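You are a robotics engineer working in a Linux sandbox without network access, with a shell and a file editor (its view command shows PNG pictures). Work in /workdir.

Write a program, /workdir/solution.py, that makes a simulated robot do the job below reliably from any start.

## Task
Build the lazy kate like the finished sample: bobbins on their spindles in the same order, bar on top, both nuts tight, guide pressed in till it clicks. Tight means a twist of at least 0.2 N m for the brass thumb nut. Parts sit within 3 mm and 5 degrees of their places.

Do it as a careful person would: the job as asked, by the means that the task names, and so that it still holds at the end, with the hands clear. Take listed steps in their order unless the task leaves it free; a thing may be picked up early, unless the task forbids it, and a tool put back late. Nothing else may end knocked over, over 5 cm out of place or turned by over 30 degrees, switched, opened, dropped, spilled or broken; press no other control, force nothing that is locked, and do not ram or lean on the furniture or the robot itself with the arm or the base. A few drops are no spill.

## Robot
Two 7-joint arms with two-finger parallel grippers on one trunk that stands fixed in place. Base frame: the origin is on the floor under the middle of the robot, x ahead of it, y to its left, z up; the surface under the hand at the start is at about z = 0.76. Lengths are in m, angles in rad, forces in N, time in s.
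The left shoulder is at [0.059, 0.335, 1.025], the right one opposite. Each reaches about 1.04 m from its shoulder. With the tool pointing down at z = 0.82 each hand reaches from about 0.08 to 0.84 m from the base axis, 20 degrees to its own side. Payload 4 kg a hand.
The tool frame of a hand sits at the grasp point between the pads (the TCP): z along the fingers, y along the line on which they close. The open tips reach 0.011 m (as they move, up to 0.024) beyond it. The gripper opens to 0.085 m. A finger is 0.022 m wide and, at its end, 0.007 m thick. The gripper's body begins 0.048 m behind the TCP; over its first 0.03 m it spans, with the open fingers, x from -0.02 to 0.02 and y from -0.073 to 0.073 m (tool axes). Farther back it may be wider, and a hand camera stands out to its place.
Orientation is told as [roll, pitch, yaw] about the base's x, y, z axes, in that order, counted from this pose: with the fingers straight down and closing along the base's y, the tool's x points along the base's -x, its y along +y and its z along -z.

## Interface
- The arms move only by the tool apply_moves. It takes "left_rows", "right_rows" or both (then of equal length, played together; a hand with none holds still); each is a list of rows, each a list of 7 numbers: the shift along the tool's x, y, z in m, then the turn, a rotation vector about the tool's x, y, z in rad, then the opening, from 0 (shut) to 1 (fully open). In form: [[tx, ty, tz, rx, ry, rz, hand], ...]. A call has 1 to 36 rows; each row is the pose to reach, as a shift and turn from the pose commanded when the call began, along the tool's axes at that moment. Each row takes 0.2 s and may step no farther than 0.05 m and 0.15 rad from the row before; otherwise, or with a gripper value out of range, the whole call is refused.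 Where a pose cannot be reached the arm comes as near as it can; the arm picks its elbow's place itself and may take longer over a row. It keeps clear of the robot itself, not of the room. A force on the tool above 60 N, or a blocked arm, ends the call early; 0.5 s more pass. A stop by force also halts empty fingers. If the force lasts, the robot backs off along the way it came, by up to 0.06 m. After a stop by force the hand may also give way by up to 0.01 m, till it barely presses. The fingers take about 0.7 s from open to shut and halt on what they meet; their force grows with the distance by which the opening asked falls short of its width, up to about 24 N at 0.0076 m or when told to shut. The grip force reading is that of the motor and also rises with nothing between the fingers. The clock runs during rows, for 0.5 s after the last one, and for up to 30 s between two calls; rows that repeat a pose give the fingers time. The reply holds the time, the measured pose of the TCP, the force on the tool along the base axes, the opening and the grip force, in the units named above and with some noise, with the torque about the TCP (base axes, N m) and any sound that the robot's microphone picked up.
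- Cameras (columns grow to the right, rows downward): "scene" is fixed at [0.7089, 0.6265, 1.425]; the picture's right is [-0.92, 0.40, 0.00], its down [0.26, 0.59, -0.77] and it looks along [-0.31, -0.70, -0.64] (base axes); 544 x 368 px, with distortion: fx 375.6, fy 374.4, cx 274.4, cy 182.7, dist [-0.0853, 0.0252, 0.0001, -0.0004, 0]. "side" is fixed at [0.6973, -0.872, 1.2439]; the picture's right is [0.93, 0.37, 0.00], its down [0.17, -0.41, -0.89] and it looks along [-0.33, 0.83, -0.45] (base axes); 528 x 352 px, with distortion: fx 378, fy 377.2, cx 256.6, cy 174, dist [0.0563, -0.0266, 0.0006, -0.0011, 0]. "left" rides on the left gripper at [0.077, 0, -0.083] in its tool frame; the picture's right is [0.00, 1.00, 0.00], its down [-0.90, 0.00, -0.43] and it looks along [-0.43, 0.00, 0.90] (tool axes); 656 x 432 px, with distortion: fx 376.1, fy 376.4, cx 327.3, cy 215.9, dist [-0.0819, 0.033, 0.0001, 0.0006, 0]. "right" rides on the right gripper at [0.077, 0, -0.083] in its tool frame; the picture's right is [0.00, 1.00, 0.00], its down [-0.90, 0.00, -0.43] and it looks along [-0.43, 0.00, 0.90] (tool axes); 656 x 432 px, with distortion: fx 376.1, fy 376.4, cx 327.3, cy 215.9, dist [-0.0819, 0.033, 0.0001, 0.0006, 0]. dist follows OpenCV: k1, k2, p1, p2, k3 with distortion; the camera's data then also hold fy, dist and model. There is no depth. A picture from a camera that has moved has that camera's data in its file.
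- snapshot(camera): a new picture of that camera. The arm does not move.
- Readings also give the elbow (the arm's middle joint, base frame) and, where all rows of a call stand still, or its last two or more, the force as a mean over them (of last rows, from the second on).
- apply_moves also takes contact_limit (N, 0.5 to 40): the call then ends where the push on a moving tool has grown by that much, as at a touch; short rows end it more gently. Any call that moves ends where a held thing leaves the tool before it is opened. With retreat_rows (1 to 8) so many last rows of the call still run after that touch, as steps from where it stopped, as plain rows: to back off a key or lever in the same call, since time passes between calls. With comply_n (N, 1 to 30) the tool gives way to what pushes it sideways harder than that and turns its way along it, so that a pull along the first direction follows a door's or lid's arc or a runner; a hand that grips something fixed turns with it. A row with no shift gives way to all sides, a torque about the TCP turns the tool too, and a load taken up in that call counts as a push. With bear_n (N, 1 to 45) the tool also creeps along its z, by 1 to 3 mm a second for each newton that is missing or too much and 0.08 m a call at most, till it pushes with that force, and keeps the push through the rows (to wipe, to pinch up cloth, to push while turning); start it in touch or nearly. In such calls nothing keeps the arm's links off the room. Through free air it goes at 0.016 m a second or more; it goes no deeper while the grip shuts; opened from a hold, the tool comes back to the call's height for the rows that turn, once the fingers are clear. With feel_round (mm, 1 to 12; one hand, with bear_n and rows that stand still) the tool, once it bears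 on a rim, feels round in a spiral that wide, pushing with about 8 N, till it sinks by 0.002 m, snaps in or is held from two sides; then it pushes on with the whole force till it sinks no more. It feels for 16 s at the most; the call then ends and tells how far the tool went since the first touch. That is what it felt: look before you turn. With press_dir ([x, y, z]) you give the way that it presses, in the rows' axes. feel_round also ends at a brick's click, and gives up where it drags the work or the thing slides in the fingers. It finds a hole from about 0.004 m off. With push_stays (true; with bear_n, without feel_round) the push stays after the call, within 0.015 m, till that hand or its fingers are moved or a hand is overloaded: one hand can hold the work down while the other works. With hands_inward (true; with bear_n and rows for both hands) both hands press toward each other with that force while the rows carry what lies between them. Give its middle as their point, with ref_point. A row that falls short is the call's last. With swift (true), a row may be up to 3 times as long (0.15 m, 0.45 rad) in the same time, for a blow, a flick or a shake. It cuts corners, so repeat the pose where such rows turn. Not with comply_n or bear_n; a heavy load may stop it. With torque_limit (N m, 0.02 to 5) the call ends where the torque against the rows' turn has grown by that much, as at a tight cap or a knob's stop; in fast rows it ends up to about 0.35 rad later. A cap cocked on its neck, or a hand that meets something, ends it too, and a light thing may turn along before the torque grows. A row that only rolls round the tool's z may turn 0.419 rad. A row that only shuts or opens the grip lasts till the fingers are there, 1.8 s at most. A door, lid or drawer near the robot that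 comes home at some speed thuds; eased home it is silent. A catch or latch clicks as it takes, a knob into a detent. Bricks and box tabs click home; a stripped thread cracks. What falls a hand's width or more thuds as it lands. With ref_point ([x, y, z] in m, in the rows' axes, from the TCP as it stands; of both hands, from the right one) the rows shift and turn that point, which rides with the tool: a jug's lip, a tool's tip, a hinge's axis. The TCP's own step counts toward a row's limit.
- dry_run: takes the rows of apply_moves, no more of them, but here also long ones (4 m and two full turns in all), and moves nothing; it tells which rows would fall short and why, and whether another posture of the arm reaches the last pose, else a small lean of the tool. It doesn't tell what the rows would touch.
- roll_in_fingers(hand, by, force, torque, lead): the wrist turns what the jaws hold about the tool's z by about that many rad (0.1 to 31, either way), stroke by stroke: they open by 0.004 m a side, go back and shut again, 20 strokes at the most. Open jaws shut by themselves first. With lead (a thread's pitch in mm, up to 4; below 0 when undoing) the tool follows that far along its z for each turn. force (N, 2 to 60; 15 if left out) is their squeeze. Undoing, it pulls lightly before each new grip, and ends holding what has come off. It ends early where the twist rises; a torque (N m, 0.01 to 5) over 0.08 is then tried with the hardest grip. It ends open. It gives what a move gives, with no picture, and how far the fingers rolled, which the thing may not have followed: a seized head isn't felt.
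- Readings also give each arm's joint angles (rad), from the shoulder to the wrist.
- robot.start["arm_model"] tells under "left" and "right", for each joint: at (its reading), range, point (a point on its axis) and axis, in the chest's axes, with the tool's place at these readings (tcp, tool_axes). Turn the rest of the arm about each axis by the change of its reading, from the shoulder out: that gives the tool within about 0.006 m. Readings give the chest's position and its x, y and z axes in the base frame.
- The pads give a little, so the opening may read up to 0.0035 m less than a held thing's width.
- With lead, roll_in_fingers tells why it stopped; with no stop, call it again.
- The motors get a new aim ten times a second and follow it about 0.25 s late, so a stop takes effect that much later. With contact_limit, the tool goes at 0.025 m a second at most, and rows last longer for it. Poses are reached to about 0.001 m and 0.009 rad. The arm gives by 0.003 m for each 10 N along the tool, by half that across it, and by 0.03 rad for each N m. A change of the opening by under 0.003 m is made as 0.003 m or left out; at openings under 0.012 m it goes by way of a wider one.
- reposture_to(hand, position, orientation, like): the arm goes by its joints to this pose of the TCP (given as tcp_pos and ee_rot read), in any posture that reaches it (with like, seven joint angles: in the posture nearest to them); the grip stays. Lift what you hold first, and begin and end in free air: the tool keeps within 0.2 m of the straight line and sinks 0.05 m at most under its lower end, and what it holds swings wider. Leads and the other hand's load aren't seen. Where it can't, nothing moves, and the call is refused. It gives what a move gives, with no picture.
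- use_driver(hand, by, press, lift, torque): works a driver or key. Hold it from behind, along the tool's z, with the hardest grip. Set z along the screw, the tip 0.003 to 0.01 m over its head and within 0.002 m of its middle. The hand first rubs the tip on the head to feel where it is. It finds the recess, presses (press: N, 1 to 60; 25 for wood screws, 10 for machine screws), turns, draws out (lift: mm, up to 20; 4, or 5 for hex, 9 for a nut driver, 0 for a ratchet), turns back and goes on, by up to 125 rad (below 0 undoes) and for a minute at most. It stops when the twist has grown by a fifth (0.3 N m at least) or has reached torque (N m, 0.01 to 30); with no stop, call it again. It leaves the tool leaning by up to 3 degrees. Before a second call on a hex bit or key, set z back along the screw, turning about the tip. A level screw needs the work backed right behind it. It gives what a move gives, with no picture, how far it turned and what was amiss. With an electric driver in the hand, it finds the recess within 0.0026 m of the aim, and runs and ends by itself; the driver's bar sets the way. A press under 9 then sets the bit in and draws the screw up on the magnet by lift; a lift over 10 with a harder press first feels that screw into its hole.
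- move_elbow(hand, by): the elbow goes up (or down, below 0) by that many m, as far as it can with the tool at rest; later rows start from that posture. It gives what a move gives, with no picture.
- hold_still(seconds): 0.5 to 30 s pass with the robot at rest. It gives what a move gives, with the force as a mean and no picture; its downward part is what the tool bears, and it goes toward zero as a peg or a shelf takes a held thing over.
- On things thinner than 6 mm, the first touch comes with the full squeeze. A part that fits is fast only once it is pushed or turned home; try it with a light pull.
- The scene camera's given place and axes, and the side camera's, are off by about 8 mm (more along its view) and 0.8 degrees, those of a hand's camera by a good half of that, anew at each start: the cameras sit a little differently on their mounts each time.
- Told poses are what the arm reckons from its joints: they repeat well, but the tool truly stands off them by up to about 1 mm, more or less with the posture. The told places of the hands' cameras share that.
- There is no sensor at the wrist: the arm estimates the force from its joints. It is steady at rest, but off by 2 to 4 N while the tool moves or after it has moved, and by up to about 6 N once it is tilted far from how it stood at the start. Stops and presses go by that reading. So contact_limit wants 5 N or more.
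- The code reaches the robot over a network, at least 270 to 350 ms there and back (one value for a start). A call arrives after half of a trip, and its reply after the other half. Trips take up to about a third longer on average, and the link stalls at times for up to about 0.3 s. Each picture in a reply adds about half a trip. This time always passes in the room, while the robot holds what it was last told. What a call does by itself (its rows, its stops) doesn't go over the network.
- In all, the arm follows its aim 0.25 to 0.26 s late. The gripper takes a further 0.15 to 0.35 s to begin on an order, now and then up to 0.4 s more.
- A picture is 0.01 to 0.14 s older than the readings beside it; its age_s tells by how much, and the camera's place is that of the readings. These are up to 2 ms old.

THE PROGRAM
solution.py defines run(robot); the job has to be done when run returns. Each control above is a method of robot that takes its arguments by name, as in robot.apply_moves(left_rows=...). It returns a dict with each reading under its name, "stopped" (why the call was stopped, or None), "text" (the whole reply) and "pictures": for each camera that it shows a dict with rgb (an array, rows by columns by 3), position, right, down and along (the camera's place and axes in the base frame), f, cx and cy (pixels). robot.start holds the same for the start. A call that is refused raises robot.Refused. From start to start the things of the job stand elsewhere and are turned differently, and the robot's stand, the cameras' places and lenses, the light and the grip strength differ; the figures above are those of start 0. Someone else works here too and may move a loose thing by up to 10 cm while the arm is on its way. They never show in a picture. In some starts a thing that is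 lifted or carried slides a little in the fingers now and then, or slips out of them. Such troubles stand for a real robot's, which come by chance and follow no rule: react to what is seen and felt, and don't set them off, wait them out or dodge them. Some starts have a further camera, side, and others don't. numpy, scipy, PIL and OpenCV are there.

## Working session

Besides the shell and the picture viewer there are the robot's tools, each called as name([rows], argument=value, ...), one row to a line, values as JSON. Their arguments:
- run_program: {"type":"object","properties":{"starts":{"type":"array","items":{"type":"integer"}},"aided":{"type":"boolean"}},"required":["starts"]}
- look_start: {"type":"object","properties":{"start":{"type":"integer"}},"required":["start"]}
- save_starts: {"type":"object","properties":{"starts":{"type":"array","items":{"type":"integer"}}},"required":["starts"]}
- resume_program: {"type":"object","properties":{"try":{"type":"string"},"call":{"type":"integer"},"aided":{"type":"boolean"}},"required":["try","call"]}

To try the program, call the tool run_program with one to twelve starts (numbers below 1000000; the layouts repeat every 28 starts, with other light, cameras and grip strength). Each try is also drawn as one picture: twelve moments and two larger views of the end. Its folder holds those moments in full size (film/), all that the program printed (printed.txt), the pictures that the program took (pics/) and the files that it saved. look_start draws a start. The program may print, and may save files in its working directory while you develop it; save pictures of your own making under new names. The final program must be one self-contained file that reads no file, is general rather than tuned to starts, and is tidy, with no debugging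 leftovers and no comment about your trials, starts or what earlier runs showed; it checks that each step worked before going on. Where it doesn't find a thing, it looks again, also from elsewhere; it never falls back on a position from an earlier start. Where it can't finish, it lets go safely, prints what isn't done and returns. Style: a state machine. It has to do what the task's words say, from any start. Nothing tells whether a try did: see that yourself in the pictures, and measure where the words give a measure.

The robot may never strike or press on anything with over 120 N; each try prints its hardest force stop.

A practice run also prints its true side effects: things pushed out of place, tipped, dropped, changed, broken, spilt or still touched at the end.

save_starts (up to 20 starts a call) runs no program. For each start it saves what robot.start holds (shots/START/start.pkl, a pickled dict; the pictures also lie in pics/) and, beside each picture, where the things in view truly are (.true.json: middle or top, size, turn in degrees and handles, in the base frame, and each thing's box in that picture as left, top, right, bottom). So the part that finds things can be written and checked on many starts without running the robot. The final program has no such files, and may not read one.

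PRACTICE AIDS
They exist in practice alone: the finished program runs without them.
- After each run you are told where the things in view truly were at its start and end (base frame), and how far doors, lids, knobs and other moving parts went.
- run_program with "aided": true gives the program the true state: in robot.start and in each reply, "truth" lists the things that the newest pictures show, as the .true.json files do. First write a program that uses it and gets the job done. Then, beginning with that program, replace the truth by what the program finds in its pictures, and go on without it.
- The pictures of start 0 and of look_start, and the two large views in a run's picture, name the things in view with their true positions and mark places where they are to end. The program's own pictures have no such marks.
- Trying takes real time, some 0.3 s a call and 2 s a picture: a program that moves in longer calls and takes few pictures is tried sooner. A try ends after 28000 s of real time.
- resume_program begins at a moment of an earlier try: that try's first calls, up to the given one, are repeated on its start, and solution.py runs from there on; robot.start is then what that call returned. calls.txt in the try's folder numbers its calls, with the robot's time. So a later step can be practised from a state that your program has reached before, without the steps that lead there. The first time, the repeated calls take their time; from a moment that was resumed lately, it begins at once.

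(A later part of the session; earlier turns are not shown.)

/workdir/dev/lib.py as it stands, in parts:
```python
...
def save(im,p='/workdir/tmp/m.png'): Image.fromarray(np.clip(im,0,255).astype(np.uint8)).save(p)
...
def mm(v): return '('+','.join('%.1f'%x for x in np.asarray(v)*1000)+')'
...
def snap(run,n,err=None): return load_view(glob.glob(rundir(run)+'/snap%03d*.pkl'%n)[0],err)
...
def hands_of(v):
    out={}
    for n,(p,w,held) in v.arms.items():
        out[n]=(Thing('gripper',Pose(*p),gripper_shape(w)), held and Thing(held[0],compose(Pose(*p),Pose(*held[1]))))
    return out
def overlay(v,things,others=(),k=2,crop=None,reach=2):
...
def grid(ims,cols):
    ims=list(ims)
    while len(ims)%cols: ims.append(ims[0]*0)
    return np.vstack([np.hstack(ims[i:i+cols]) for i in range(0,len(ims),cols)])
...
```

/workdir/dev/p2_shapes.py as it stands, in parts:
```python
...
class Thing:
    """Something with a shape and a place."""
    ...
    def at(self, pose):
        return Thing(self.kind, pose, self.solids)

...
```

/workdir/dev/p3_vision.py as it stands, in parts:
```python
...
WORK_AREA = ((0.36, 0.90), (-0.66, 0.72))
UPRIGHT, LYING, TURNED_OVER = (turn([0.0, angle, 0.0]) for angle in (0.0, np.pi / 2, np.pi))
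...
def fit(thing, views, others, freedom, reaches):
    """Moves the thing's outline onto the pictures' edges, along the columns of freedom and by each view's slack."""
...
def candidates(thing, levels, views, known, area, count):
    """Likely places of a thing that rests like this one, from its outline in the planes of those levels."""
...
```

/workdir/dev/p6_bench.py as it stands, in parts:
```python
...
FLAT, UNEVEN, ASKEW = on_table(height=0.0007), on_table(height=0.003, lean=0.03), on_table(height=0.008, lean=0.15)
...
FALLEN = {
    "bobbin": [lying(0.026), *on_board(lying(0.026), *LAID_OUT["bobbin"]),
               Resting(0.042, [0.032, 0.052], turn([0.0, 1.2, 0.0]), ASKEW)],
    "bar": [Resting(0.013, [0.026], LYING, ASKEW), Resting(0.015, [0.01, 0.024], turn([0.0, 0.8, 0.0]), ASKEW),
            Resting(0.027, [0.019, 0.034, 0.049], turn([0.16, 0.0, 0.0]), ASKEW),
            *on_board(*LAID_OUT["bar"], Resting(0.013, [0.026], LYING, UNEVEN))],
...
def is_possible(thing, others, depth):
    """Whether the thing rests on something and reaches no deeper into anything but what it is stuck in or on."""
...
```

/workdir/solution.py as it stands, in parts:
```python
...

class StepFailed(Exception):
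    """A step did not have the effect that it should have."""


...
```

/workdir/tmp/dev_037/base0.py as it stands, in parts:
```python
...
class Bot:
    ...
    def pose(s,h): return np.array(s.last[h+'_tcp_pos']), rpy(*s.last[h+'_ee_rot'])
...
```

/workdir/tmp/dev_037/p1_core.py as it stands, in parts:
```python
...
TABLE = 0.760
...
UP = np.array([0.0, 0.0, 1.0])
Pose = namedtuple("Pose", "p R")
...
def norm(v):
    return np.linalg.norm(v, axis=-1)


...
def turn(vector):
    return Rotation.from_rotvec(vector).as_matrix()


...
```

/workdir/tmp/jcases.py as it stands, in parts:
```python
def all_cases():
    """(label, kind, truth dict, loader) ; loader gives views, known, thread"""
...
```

```bash
cd /workdir; cp solution.py tmp/solution_038.py; for s in 392 409 417; do echo "== $s"; awk '/plan left spindle|FAILED|CHAOS|approach spin|call .*contact|insert/' runs/038_start$s/log.txt | sed -n '/DROP .* spindle/,/GIVEN UP/p' | awk '/GIVEN UP/{print; exit} {print}' | sed -e 's/  */ /g; s/ M \[[^]]*\]//; s/StepFailed//; s/CHAOS //; s/share 0.00$//' | cut -c1-170 | tail -n 26; done
```

```text
== 392
[122 219s] found 2 wooden spindle [0.006 0.024] z0.034 tilt 90
[128 265s] approach spindle [31] share 1.00 n60 moved (0.5,0.5,0.0) err(1.6,0.5,0.2) tilt 0/0.2
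[146 307s] insert -> release left 0.7
[173 365s] approach spindle [41] share 1.00 n60 moved (0.0,0.1,0.0) err(1.0,-0.7,0.3) tilt 0/0.2
[182 384s] DROP middle spindle at [-0.058 0.085] h 0.059
[226 447s] found 3 wooden spindle [-0.131 0.058] z0.005 tilt 90
[226 447s] found 3 wooden spindle [0.006 0.024] z0.034 tilt 90
[232 502s] approach spindle [54] share 0.94 n52 moved (0.4,-0.4,0.1) err(0.1,-0.7,-0.4) tilt 90/89.9
[251 539s] insert -> release left -0.5
[261 559s] plan left spindle right from [ 0.6407 -0.0359 0.7965] tilt -0.30 az 2.06 roll 0.00 -> 1.26 0.00
[264 574s] approach spindle [60] share 0.73 n71 moved (-0.1,0.8,-0.8) err(-0.4,0.9,1.7) tilt 90/89.3
[267 581s] !! FAILED pick ('the fingers did not close on the spindle')
[310 653s] FALSE spindle [-0.004 0.024 0.02 ]
[310 653s] MISS 4 wooden spindle [0.002 0.023] z0.034 tilt 90 
[313 689s] plan left spindle right from [ 0.6315 -0.0362 0.8091] tilt 0.00 az 2.05 roll 0.00 -> 1.57 0.00
[316 702s] approach spindle [73] share 0.70 n69 moved (3.5,1.4,-0.0) err(-1.9,2.2,15.1) tilt 90/89.9
[319 709s] !! FAILED pick ('the fingers did not close on the spindle')
[361 768s] MISS 5 wooden spindle [0.002 0.023] z0.034 tilt 90 
[363 804s] !! FAILED choose ('the part was not found')
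[403 855s] MISS 6 wooden spindle [0.002 0.023] z0.034 tilt 90 
[405 890s] !! FAILED choose ('the part was not found')
[445 943s] MISS 7 wooden spindle [0.002 0.023] z0.034 tilt 90 
[447 979s] !! FAILED choose ('the part was not found')
[488 1044s] MISS 8 wooden spindle [0.002 0.023] z0.034 tilt 90 
[490 1080s] !! FAILED choose ('the part was not found')
[492 1082s] GIVEN UP left spindle the part was not found
== 409
[112 245s] DROP middle spindle at [-0.014 0.034] h 0.056
[157 316s] FALSE spindle [ 0.152 0.064 -0.02 ]
[157 316s] MISS 2 wooden spindle [0.153 0.064] z0.005 tilt 90 
[163 358s] approach spindle [37] share 1.00 n60 moved (-0.0,0.3,0.0) err(0.1,-0.8,0.4) tilt 0/0.2
[180 395s] insert -> release left 0.9
[190 425s] plan left spindle left from [0.8864 0.003 0.7698] tilt -0.88 az 1.75 roll 0.20 -> 0.66 0.23
[194 436s] approach spindle [43] share 0.98 n56 moved (-3.1,7.2,-0.7) err(-4.7,7.2,4.1) tilt 90/89.4
[197 444s] !! FAILED pick ('the fingers did not close on the spindle')
[242 515s] FALSE spindle [ 0.162 0.059 -0.033]
[242 515s] MISS 3 wooden spindle [0.153 0.064] z0.005 tilt 90 
[245 550s] plan left spindle left DRAG spindle to [0.8571 0.0353 0.785 ] from [ 0.8968 -0.002 0.7571] tilt 0.85 az -0.79 roll 0.00 -> 0.85 -0.79
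[248 563s] approach spindle [56] share 0.27 n22 moved (3.5,-2.7,0.1) err(12.3,-7.6,-7.9) tilt 90/89.7
[248 563s] !! FAILED approach ('the part is not where it was')
[292 630s] FALSE spindle [ 0.15 0.063 -0.017]
[292 630s] MISS 4 wooden spindle [0.153 0.064] z0.005 tilt 90 
[295 666s] plan left spindle left from [0.8851 0.0024 0.7722] tilt -0.68 az 1.83 roll 0.20 -> 0.85 0.17
[299 678s] approach spindle [69] share 0.72 n69 moved (0.4,2.0,-0.2) err(-2.5,1.4,7.0) tilt 90/88.7
[303 686s] !! FAILED pick ('the fingers did not close on the spindle')
[349 763s] MISS 5 wooden spindle [0.153 0.064] z0.005 tilt 90 
[351 798s] !! FAILED choose ('the part was not found')
[393 857s] MISS 6 wooden spindle [0.153 0.064] z0.005 tilt 90 
[395 892s] !! FAILED choose ('the part was not found')
[437 951s] MISS 7 wooden spindle [0.153 0.064] z0.005 tilt 90 
[439 987s] !! FAILED choose ('the part was not found')
[441 989s] GIVEN UP left spindle the part was not found
== 417
[151 289s] MISS 2 wooden spindle [-0.016 0.151] z0.005 tilt 90 
[157 331s] approach spindle [37] share 1.00 n59 moved (-0.4,0.5,0.0) err(0.0,0.5,0.1) tilt 0/0.1
[178 376s] insert -> release left 0.5
[188 403s] plan left spindle left LAY spindle to [0.5262 0.0303 0.7856] from [0.6576 0.1452 0.7676] tilt 0.00 az -0.31 roll 0.00 -> 0.00 -0.83
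[191 416s] approach spindle [43] share 1.00 n44 moved (-0.0,-0.1,0.0) err(-11.4,4.2,2.6) tilt 90/89.9
[195 424s] !! FAILED pick ('the fingers did not close on the spindle')
[239 488s] FALSE spindle [-0.026 0.159 -0.022]
[239 488s] MISS 3 wooden spindle [-0.014 0.155] z0.005 tilt 90 
[242 522s] plan left spindle left from [0.6592 0.1494 0.7679] tilt 0.00 az -0.31 roll 0.00 -> 1.57 -0.00
[245 531s] approach spindle [56] share 0.76 n58 moved (-0.0,-0.1,0.0) err(-11.8,4.3,3.0) tilt 90/90.0
[250 540s] !! FAILED pick ('the fingers did not close on the spindle')
[294 602s] FALSE spindle [-0.023 0.144 0.001]
[294 602s] MISS 4 wooden spindle [-0.015 0.151] z0.005 tilt 90 
[297 637s] plan left spindle right from [0.6625 0.1337 0.7905] tilt -0.30 az 2.83 roll 0.00 -> 1.27 0.26
[300 649s] approach spindle [69] share 0.17 n36 moved (1.3,-1.4,0.1) err(-6.2,-8.7,25.6) tilt 90/89.9
[300 649s] !! FAILED approach ('the part is not where it was')
[342 710s] FALSE spindle [ 0.136 -0.225 -0.022]
[342 710s] MISS 5 wooden spindle [-0.016 0.151] z0.005 tilt 90 
[345 745s] plan left spindle right DRAG spindle to [ 0.8113 -0.1894 0.7971] from [ 0.8222 -0.2343 0.767 ] tilt 0.35 az -0.79 roll 0.00 -> 0.35 -0.79
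[348 766s] approach spindle [82] share 0.33 n39 moved (-1.4,-0.1,0.0) err(135.8,-156.4,-76.0) tilt 0/90.0
[348 766s] !! FAILED approach ('the part is not where it was')
[391 829s] MISS 6 wooden spindle [-0.016 0.151] z0.005 tilt 90 
[394 868s] !! FAILED choose ('the part was not found')
[434 919s] MISS 7 wooden spindle [-0.016 0.151] z0.005 tilt 90 
[436 954s] !! FAILED choose ('the part was not found')
[438 956s] GIVEN UP left spindle the part was not found
```

```bash
cd /workdir; for s in 400 407 412; do echo "== $s"; awk '/plan .* spindle|FAILED|CHAOS|approach spin|held spin|insert/' runs/038_start$s/log.txt | sed -n '/DROP .* spindle/,/GIVEN UP/p' | awk '/GIVEN UP/{print; exit} {print}' | sed -e 's/  */ /g; s/ M \[[^]]*\]//; s/StepFailed//; s/CHAOS //; s/share 0.00$//; s/ [0-9]*s\]/]/; s/wooden //' | grep -v 'err(.*tilt 0/0' | cut -c1-150 | tail -n 22; done; grep -A4 'DROP top bar' runs/038_start402/chaos.txt;  grep -A12 'DROP right nut' runs/038_start400/chaos.txt; grep -A14 'DROP thread' runs/038_start417/chaos.txt
```

```text
== 400
[146] insert -> release left 0.2
[169] plan middle spindle left from [0.7387 0.1806 0.8406] tilt 0.50 az -0.26 roll 0.00 -> 0.50 -0.47
[188] held spindle [43, 44] share 0.96 n115 moved (-0.5,0.1,0.4) rot [-0.002, 0.009, -0.001] err(-1.2,-0.1,0.8) tilt 1/1.1
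[194] insert -> release left 0.6
[204] plan left spindle right DRAG spindle to [ 0.839 -0.1143 0.7945] from [ 0.8529 -0.1941 0.7635] tilt 0.35 az 0.52 roll 0.00 -> 0.35 0.52
[207] approach spindle [47] share 0.73 n59 moved (-2.1,2.3,-0.5) err(-1.2,0.2,-2.0) tilt 90/88.9
[253] found 3 spindle [ 0.109 -0.042] z0.005 tilt 90
[256] plan left spindle right DRAG spindle to [ 0.8534 -0.1543 0.7961] from [ 0.8445 -0.1553 0.7644] tilt 0.35 az 0.52 roll 0.00 -> 0.35 0.52
[259] approach spindle [60] share 0.74 n66 moved (-1.2,3.3,0.3) err(-0.7,1.0,-0.4) tilt 90/88.5
[302] found 4 spindle [ 0.118 -0.078] z0.005 tilt 90
[305] plan left spindle right DRAG spindle to [ 0.8516 -0.1943 0.7949] from [ 0.8544 -0.191 0.7633] tilt 0.35 az 0.00 roll 0.00 -> 0.35 0.00
[308] approach spindle [73] share 0.89 n64 moved (-1.2,1.4,-0.8) err(-0.8,-0.7,-2.4) tilt 90/88.5
[355] found 5 spindle [ 0.121 -0.103] z0.005 tilt 90
[358] plan left spindle right DRAG spindle to [ 0.8437 -0.1328 0.796 ] from [ 0.8562 -0.2155 0.7649] tilt 0.35 az 0.26 roll 0.00 -> 0.35 0.26
[361] approach spindle [86] share 0.75 n64 moved (-0.5,2.6,-0.1) err(-0.3,1.1,-0.3) tilt 90/88.9
[405] found 6 spindle [ 0.12 -0.08] z0.005 tilt 90
[409] plan left spindle right DRAG spindle to [ 0.855 -0.1989 0.7947] from [ 0.8552 -0.1927 0.7633] tilt 0.35 az 0.26 roll 0.00 -> 0.35 0.26
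[412] approach spindle [99] share 0.78 n64 moved (-1.3,2.1,-0.5) err(-1.1,0.4,-2.2) tilt 90/88.6
[458] found 7 spindle [ 0.117 -0.119] z0.005 tilt 90
[461] plan left spindle right DRAG spindle to [ 0.855 -0.1446 0.7929] from [ 0.8547 -0.2326 0.7616] tilt 0.35 az 0.26 roll 0.00 -> 0.35 0.26
[464] approach spindle [112] share 0.81 n64 moved (-2.6,1.7,-0.2) err(-0.9,-0.9,-3.6) tilt 90/88.7
[469] GIVEN UP left spindle chaos drop
== 407
[78] DROP right spindle at [-0.001 -0.044] h 0.189
[122] found 2 spindle [-0.013 -0.101] z0.034 tilt 90
[126] plan right spindle left from [0.7432 0.2815 0.8403] tilt 0.50 az -0.52 roll 0.00 -> 0.50 -0.52
[148] insert -> release left 0.2
[168] plan middle spindle left from [0.746 0.2314 0.8405] tilt 0.50 az -0.26 roll 0.00 -> 0.50 -0.52
[192] insert -> release left 1.0
[201] !! FAILED choose ('the part cannot be reached')
[243] found 3 spindle [-0.014 -0.101] z0.034 tilt 90
[245] !! FAILED choose ('the part cannot be reached')
[287] found 4 spindle [-0.014 -0.101] z0.034 tilt 90
[290] plan left spindle right from [ 0.7241 -0.1107 0.7932] tilt 0.00 az -1.65 roll 0.00 -> 1.59 0.27
[293] approach spindle [71] share 0.77 n62 moved (-2.3,2.0,-0.3) err(-0.3,1.3,-1.0) tilt 90/88.6
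[297] !! FAILED pick ('the fingers met something on the way down')
[340] found 5 spindle [-0.014 -0.1 ] z0.034 tilt 90
[342] !! FAILED choose ('the part cannot be reached')
[382] found 6 spindle [-0.014 -0.101] z0.034 tilt 90
[386] plan left spindle right DRAG spindle to [ 0.6891 -0.0704 0.8218] from [ 0.7235 -0.1092 0.7939] tilt 0.85 az 0.26 roll 0.00 -> 0.85 0.26
[389] approach spindle [96] share 0.50 n26 moved (-0.1,-1.3,-0.0) err(1.4,-0.5,-0.1) tilt 90/90.0
[433] found 7 spindle [-0.014 -0.093] z0.034 tilt 90
[436] plan left spindle right DRAG spindle to [ 0.6879 -0.0719 0.8235] from [ 0.723 -0.1031 0.7955] tilt 0.85 az 0.26 roll 0.00 -> 0.85 0.26
[439] approach spindle [109] share 0.60 n25 moved (0.7,-0.7,-0.0) err(1.7,-0.8,1.5) tilt 90/89.7
[446] GIVEN UP left spindle the part cannot be reached
== 412
[302] approach spindle [67] share 0.79 n62 moved (-0.8,-1.2,-0.7) err(0.0,0.3,0.2) tilt 90/88.6
[311] !! FAILED carry ('the spindle slipped out of the fingers')
[357] found 5 spindle [0.028 0.018] z0.034 tilt 90
[357] found 5 spindle [ 0.031 -0.142] z0.034 tilt 90
[360] plan middle spindle left from [0.7136 0.0088 0.7936] tilt -0.50 az -3.03 roll 0.00 -> 1.07 -0.53
[363] approach spindle [80] share 0.92 n66 moved (2.7,-0.5,-0.9) err(3.3,0.3,-1.3) tilt 90/89.5
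[383] insert -> release left 0.3
[391] !! FAILED choose ('the part cannot be reached')
[433] FALSE spindle [ 0.029 -0.137 0.008]
[433] MISS 6 spindle [ 0.031 -0.142] z0.034 tilt 90 
[436] plan left spindle right from [ 0.7137 -0.1469 0.7979] tilt 0.00 az 1.97 roll 0.00 -> 1.58 0.26
[439] approach spindle [98] share 0.64 n36 moved (-1.1,1.4,-0.1) err(-3.4,6.5,3.8) tilt 90/89.5
[442] !! FAILED pick ('the fingers met something on the way down')
[484] found 7 spindle [ 0.031 -0.142] z0.034 tilt 90
[486] !! FAILED choose ('the part cannot be reached')
[526] found 8 spindle [ 0.031 -0.142] z0.034 tilt 90
[528] !! FAILED choose ('the part cannot be reached')
[569] found 9 spindle [ 0.031 -0.142] z0.034 tilt 90
[572] !! FAILED choose ('the part cannot be reached')
[612] found 10 spindle [ 0.031 -0.142] z0.034 tilt 90
[614] !! FAILED choose ('the part cannot be reached')
[616] GIVEN UP left spindle the part cannot be reached
[355] DROP top bar at [-0.021 -0.011] h 0.187
[399]   MISS 3 top bar [-0.064 -0.018] z0.042 tilt 90 share 0.00
[443]   MISS 4 top bar [-0.064 -0.017] z0.042 tilt 90 share 0.00
[487]   MISS 5 top bar [-0.064 -0.018] z0.042 tilt 90 share 0.00
[531]   MISS 6 top bar [-0.064 -0.018] z0.042 tilt 90 share 0.00
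[744] DROP right nut at [-0.01  -0.121] h 0.189
[786]   found 11 brass thumb nut [-0.031 -0.152] z0.008 tilt 180
[786]   MISS 11 wooden spindle [ 0.119 -0.082] z0.005 tilt 90 share 0.00
[786]   MISS 11 red bobbin [-0.163  0.187] z0.049 tilt 0 share 0.00
[863]   found 12 brass thumb nut [-0.03  -0.152] z0.008 tilt 180
[863]   MISS 12 wooden spindle [ 0.12  -0.082] z0.005 tilt 90 share 0.00
[863]   MISS 12 red bobbin [-0.162  0.187] z0.049 tilt 0 share 0.00
[913]   found 13 brass thumb nut [-0.03  -0.152] z0.008 tilt 180
[913]   MISS 13 wooden spindle [ 0.12  -0.082] z0.005 tilt 90 share 0.00
[913]   MISS 13 red bobbin [-0.162  0.187] z0.049 tilt 0 share 0.00
[961]   MISS 14 brass thumb nut [-0.03  -0.152] z0.008 tilt 180 share 0.00
[961]   MISS 14 wooden spindle [ 0.12  -0.082] z0.005 tilt 90 share 0.00
[961]   MISS 14 red bobbin [-0.162  0.187] z0.049 tilt 0 share 0.00
[829] DROP thread guide at [-0.058  0.   ] h 0.055
[873]   found 12 white thread guide [-0.036 -0.025] z0.039 tilt 90
[873]   MISS 12 wooden spindle [-0.015  0.151] z0.005 tilt 90 share 0.00
[873]   MISS 12 red bobbin [-0.194  0.286] z0.049 tilt 0 share 0.00
[923]   found 13 white thread guide [-0.036 -0.025] z0.039 tilt 90
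[923]   MISS 13 wooden spindle [-0.015  0.151] z0.005 tilt 90 share 0.00
[923]   MISS 13 red bobbin [-0.194  0.286] z0.049 tilt 0 share 0.00
[972]   MISS 14 white thread guide [-0.037 -0.025] z0.039 tilt 90 share 0.00
[972]   MISS 14 wooden spindle [-0.016  0.151] z0.005 tilt 90 share 0.00
[972]   MISS 14 red bobbin [-0.195  0.286] z0.049 tilt 0 share 0.00
[1015]   FALSE guide [ 0.11   0.549 -0.009]
[1015]   MISS 15 white thread guide [-0.037 -0.025] z0.039 tilt 90 share 0.00
[1015]   MISS 15 wooden spindle [-0.016  0.151] z0.005 tilt 90 share 0.00
[1015]   MISS 15 red bobbin [-0.195  0.286] z0.049 tilt 0 share 0.00
[1065]   FALSE guide [ 0.108  0.558 -0.009]
```

```bash
cd /workdir; grep -h -B1 "FAILED approach" runs/038_start{400,417,412,404,395,392}/log.txt | grep -v -e FAILED -e '^--' | sed 's/  */ /g' | cut -c1-130; cat > tmp/i9.py <<'E'
exec(open('/workdir/dev/lib.py').read())
ims=[]
for a in sys.argv[1:]:
    s,n,k=a.split('/'); v=snap('038_start'+s,int(n))
    g=hands_of(v)[v.hand][0]; part=min([t for t in v.things if t.kind==k],key=lambda t:norm(t.pose.p-g.pose.p))
    ims.append(overlay(v,[part],[t for t in v.things if t is not part],1.0,(part.pose.p,(400,300))))
save(grid(ims,3))
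E
ls runs/038_start402 | grep survey | sed -n '20,34p' | tr '\n' ' '
```

```text
[821 1921s] approach nut [188] share 0.00 n0 moved (0.0,0.0,0.0) err(0.2,-0.4,-0.4) tilt 180/0.0
[869 2034s] approach nut [201] share 0.00 n0 moved (0.0,0.0,0.0) err(-0.0,-0.1,-0.3) tilt 180/0.0
[919 2146s] approach nut [214] share 0.00 n0 moved (0.0,0.0,0.0) err(-0.1,-0.4,-0.3) tilt 180/0.0
[1010 2358s] approach nut [239] share 0.11 n108 moved (2.6,-0.0,0.5) err(-1.6,8.7,26.9) tilt 180/0.0
[300 649s] approach spindle [69] share 0.17 n36 moved (1.3,-1.4,0.1) err(-6.2,-8.7,25.6) tilt 90/89.9
[348 766s] approach spindle [82] share 0.33 n39 moved (-1.4,-0.1,0.0) err(135.8,-156.4,-76.0) tilt 0/90.0
[879 1882s] approach guide [201] share 0.00 n0 moved (0.0,0.0,0.0) err(-0.1,0.3,1.1) tilt 90/89.9
[929 2017s] approach guide [214] share 0.00 n0 moved (0.0,0.0,0.0) err(0.3,0.1,0.5) tilt 90/89.7
[1021 2213s] approach guide [239] share 0.14 n109 moved (2.4,2.8,-0.1) err(149.2,577.3,-18.0) tilt 90/37.3
[821 1904s] approach bobbin [197] share 0.00 n12 moved (0.0,0.0,0.0) err(-0.0,2.8,-3.5) tilt 4/0.0
[1312 2935s] approach bar [316] share 0.11 n186 moved (-0.4,-0.4,0.3) err(-1.5,0.6,1.9) tilt 90/79.4
[323 728s] approach bobbin [68] share 0.10 n105 moved (4.3,-2.0,0.1) err(42.9,89.5,0.8) tilt 0/0.1
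[199 402s] approach spindle [43] share 0.38 n60 moved (4.2,-0.8,0.0) err(3.7,-0.9,-0.3) tilt 4/3.7
[981 2123s] approach bar [248] share 0.47 n131 moved (0.7,4.2,1.3) err(0.4,-1.2,-6.1) tilt 5/0.1
snap062_left_survey.pkl snap076_left_survey.pkl snap077_left_survey.pkl snap078_left_survey.pkl snap079_left_survey.pkl snap080_right_survey.pkl snap081_right_survey.pkl snap082_right_survey.pkl snap083_right_survey.pkl snap084_left_survey.pkl snap085_left_survey.pkl snap086_left_survey.pkl snap087_left_survey.pkl snap088_left_survey.pkl snap089_left_survey.pkl 
```

```bash
cd /workdir; cat >> tmp/i9.py <<'E'
c=np.array([0.685-0.064,0.04-0.018,0.802])
for n in (77,84,87):
    v=snap('038_start402',n); ims.append(overlay(v,[],[],1.0,(c,(400,300))))
save(grid(ims,3))
E
python tmp/i9.py 400/188/nut 417/201/guide 412/316/bar 395/43/spindle 392/248/bar 417/43/spindle
```

```text
(no output)
```

View /workdir/tmp/m.png

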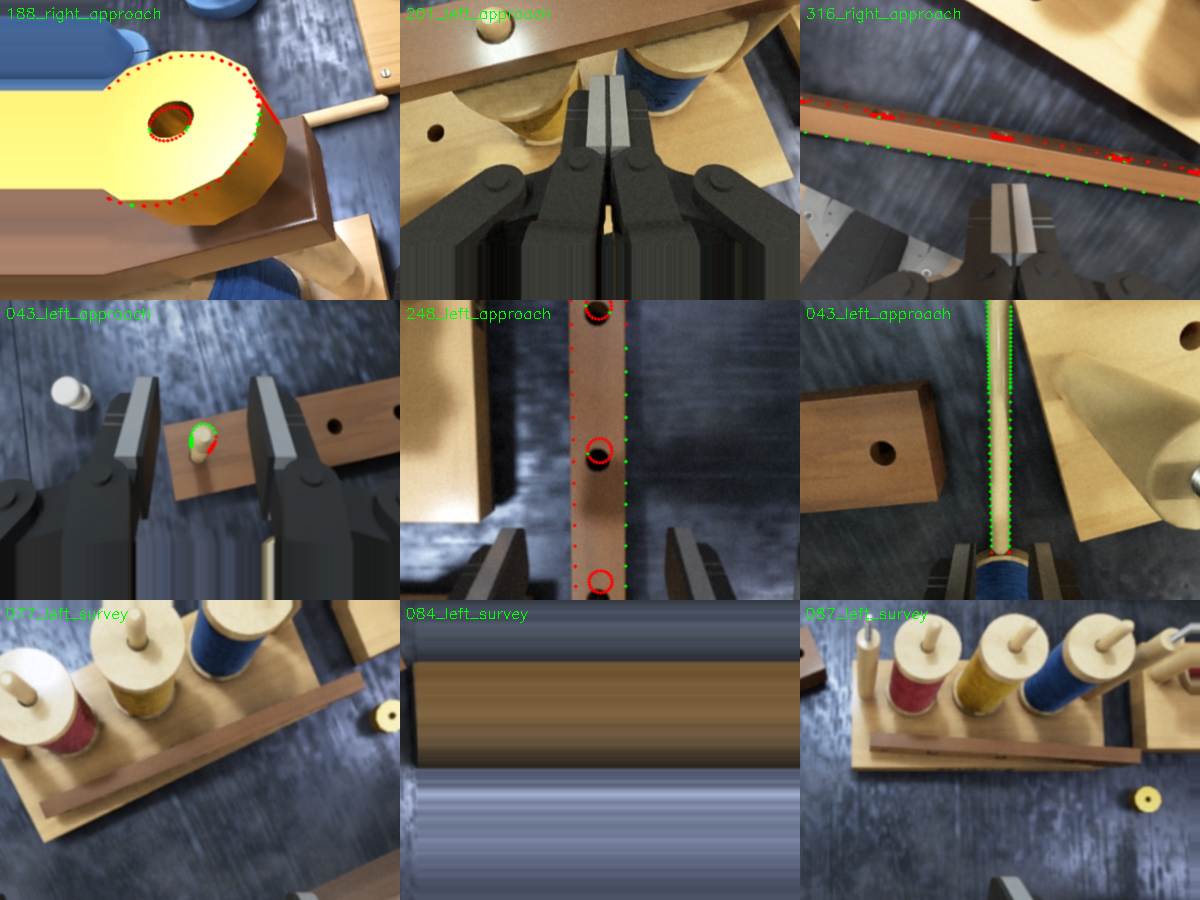

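```bash
cd /workdir; cat > tmp/mkcases.py <<'E'
exec(open('/workdir/dev/lib.py').read())
cases=pickle.load(open('tmp/cases2.pkl','rb')); cases=[c for c in cases if c[0]!='038']
for d_ in sorted(glob.glob('runs/038_start*')):
    run,s=d_[5:8],int(d_.split('start')[1]); seen=[]
    for f in sorted(glob.glob(d_+'/stock*.pkl')):
        d=pickle.load(open(f,'rb')); n=int(f[-6:-4])
        if any(abs(p[0][1])>2 for k,p in d['fixed']): break
        for k,t in d['truth']:
            c=np.array(t['centre'])
            odd=t['tilt']>10 and not (k=='bar' and t['tilt']>170) or (k in('nut','bar') and c[2]>0.78) or (k=='bobbin' and c[2]>0.83)
            if odd and 0.7<c[2]<0.9 and not any(norm(c-o)<0.01 for o in seen) and not (k=='spindle' and t['tilt']<10): cases.append((run,s,n,k,t))
            seen.append(c)
pickle.dump(cases,open('tmp/cases2.pkl','wb')); print([(c[1],c[2],c[3][:3]) for c in cases if c[0]=='038'])
E
python tmp/mkcases.py; cat > tmp/i10.py <<'E'
exec(open('/workdir/dev/lib.py').read()); exec(open('/workdir/tmp/jcases.py').read())
label,k,t,load=[c for c in all_cases() if c[0]=='402/3' and c[1]=='bar'][0]
views,known,_=load(); c=np.array(t['centre']); area=(known[0].pose.p[0]+np.array([-0.245,0.2]),WORK_AREA[1]); print(t)
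resting=FALLEN['bar'][-1]; model=Thing(k,Pose((TABLE+resting.height)*UP,resting.axes))
poses=candidates(model,np.add(resting.outline_heights,TABLE),views,known,area,50)
print([(i,mm(p.p-c),is_possible(model.at(p),known,0.009)) for i,p in enumerate(poses) if norm(p.p-c)<0.04])
st=model.at(Pose(c,turn(np.radians(t['yaw']+90)*UP)@LYING)); r=fit(st,views,known,FLAT,(6,4,3,2)); print(r.share,r.witnesses,r.points,mm(r.pose.p-c),is_possible(st.at(r.pose),known,0.004))
save(grid([overlay(views[i],[st.at(r.pose)],known,1.3,(c,(600,400))) for i in (0,1,3,11)],2))
E
python tmp/i10.py
```

```text
[(392, 2, 'spi'), (392, 3, 'spi'), (395, 4, 'bob'), (397, 2, 'bob'), (400, 2, 'spi'), (400, 3, 'gui'), (400, 3, 'spi'), (400, 5, 'spi'), (400, 7, 'spi'), (402, 2, 'bob'), (402, 3, 'bar'), (404, 2, 'spi'), (404, 3, 'bob'), (404, 6, 'nut'), (407, 2, 'spi'), (409, 2, 'spi'), (412, 2, 'spi'), (412, 3, 'spi'), (412, 5, 'spi'), (415, 2, 'gui'), (415, 2, 'spi'), (415, 5, 'gui'), (417, 2, 'spi'), (418, 3, 'spi'), (418, 4, 'bob')]
{'name': 'top bar', 'centre': [0.621, 0.022, 0.802], 'size': [0.26, 0.026, 0.014], 'yaw': -94.0, 'tilt': 90, 'foot_top_z': [0.789, 0.815]}
[(0, '(-13.0,4.0,0.5)', True), (1, '(-13.0,-10.0,0.5)', True), (4, '(18.5,0.5,0.5)', True), (6, '(-13.0,35.5,0.5)', True)]
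0.5768707482993197 10 1147 (0.5,0.2,0.0) True
```

View /workdir/tmp/m.png

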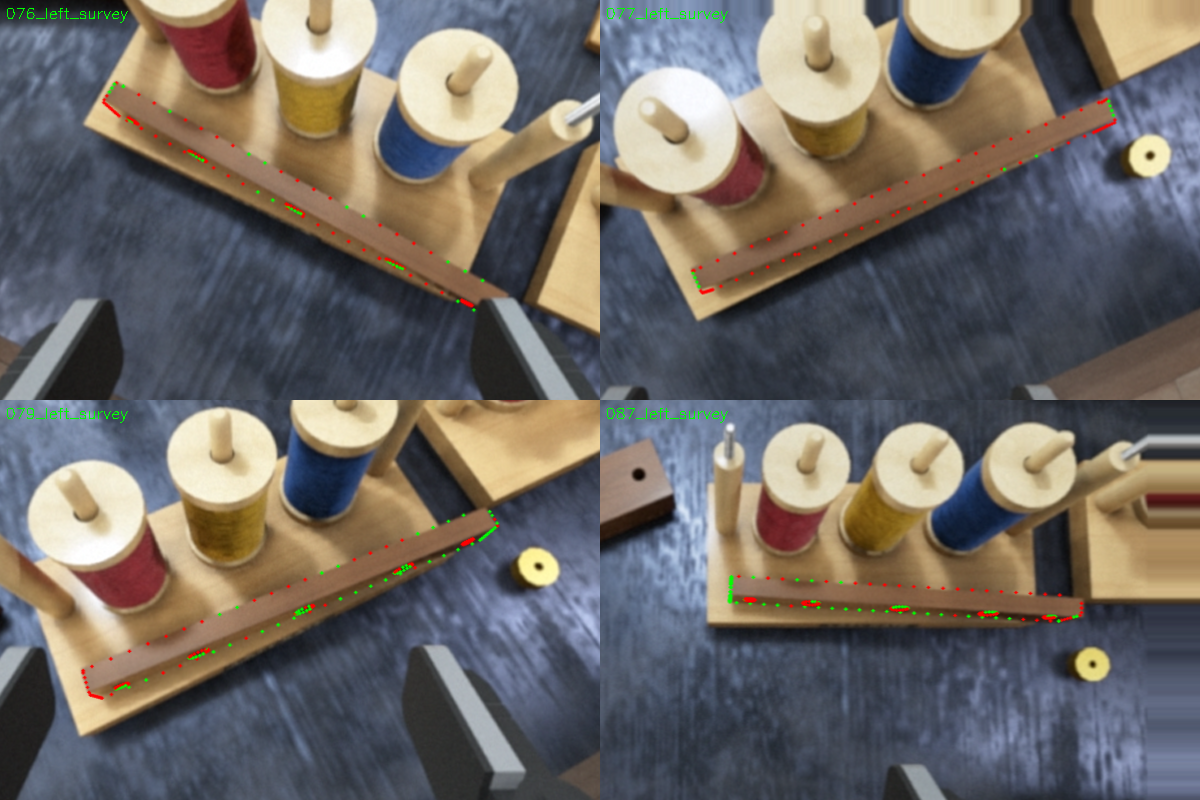

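```bash
cd /workdir; ls; ls dev tmp | head -150; wc -l dev/p*.py; cat dev/build.sh
```

```text
__pycache__
dev
pics
runs
shots
solution.py
start0
tmp
tools.py
dev:
base0.py
build.sh
exp1.py
geo.py
lg.sh
lib.py
mont.py
mont2.py
p1_core.py
p2_shapes.py
p3_vision.py
p4_arm.py
p5_plan.py
p6_bench.py
p7_task.py
pr.sh
show.py
showseat.py
z_log.py

tmp:
a.png
a.py
a1.py
a2.py
b.png
b.py
c.py
cal.pkl
cal.py
cases.pkl
cases2.pkl
chaos.py
d.py
d_right0.npy
dev_016
dev_028
dev_037
e.py
e1.py
e10.py
e11.py
e12.py
e13.py
e14.py
e15.py
e16.py
e17.py
e18.py
e19.py
e2.py
e3.py
e4.py
e5.py
e6.py
e7.py
e8.py
e9.py
ed.py
ev.py
ev.sh
ev0.pkl
ev1.pkl
ev2.py
ev3.py
ev4.py
ev5.py
f.py
g.py
g1.py
g2.py
g3.py
g4.py
g5.py
g6.py
g7.py
g8.py
g9.py
h.py
h1.py
h10.py
h2.py
h3.py
h4.py
h4n_0.txt
h4n_1.txt
h4old.py
h5.py
h6.py
h7.py
h8.py
h9.py
held.py
held0.pkl
held1.pkl
i1.py
i10.py
i2.py
i3.py
i4.py
i5.py
i6.py
i7.py
i8.py
i9.py
j0.py
j1.py
j1_0.txt
j1_1.txt
j2.py
j2_0.txt
j2_1.txt
jcases.py
jvar.py
left.png
lib_old.py
m.png
m0.png
m1.png
m2.png
mkcases.py
o0
o0.txt
o1
o1.txt
p3_old.py
right.png
run.py
run_a.py
scene.png
show3.sh
side.png
solution_037.py
solution_038.py
t1.py
t2.py
t3.py
t4.py
t5.py
t6.py
t7.py
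t8.py
t9.py
var1.py
variant.py
x2.py
x3.py
x4.py
x5.py
  133 dev/p1_core.py
  192 dev/p2_shapes.py
  286 dev/p3_vision.py
  166 dev/p4_arm.py
  331 dev/p5_plan.py
  346 dev/p6_bench.py
  457 dev/p7_task.py
 1911 total
#!/bin/bash
# build.sh [final] [extra file]
cd /workdir
cat dev/p[1-9]_*.py > solution.py
if [ "$1" != final ]; then
  echo; echo "STATES = $(sed -n '/# -------- states/,/^def run/p' dev/p7_task.py | grep -oP '^    def \K\w+' | grep -v -e seated_pose -e in_view | python -c 'import sys; print(sys.stdin.read().split())')" >> solution.py
  cat dev/z_log.py $2 >> solution.py
fi
python -m py_compile solution.py && wc -l solution.py
```

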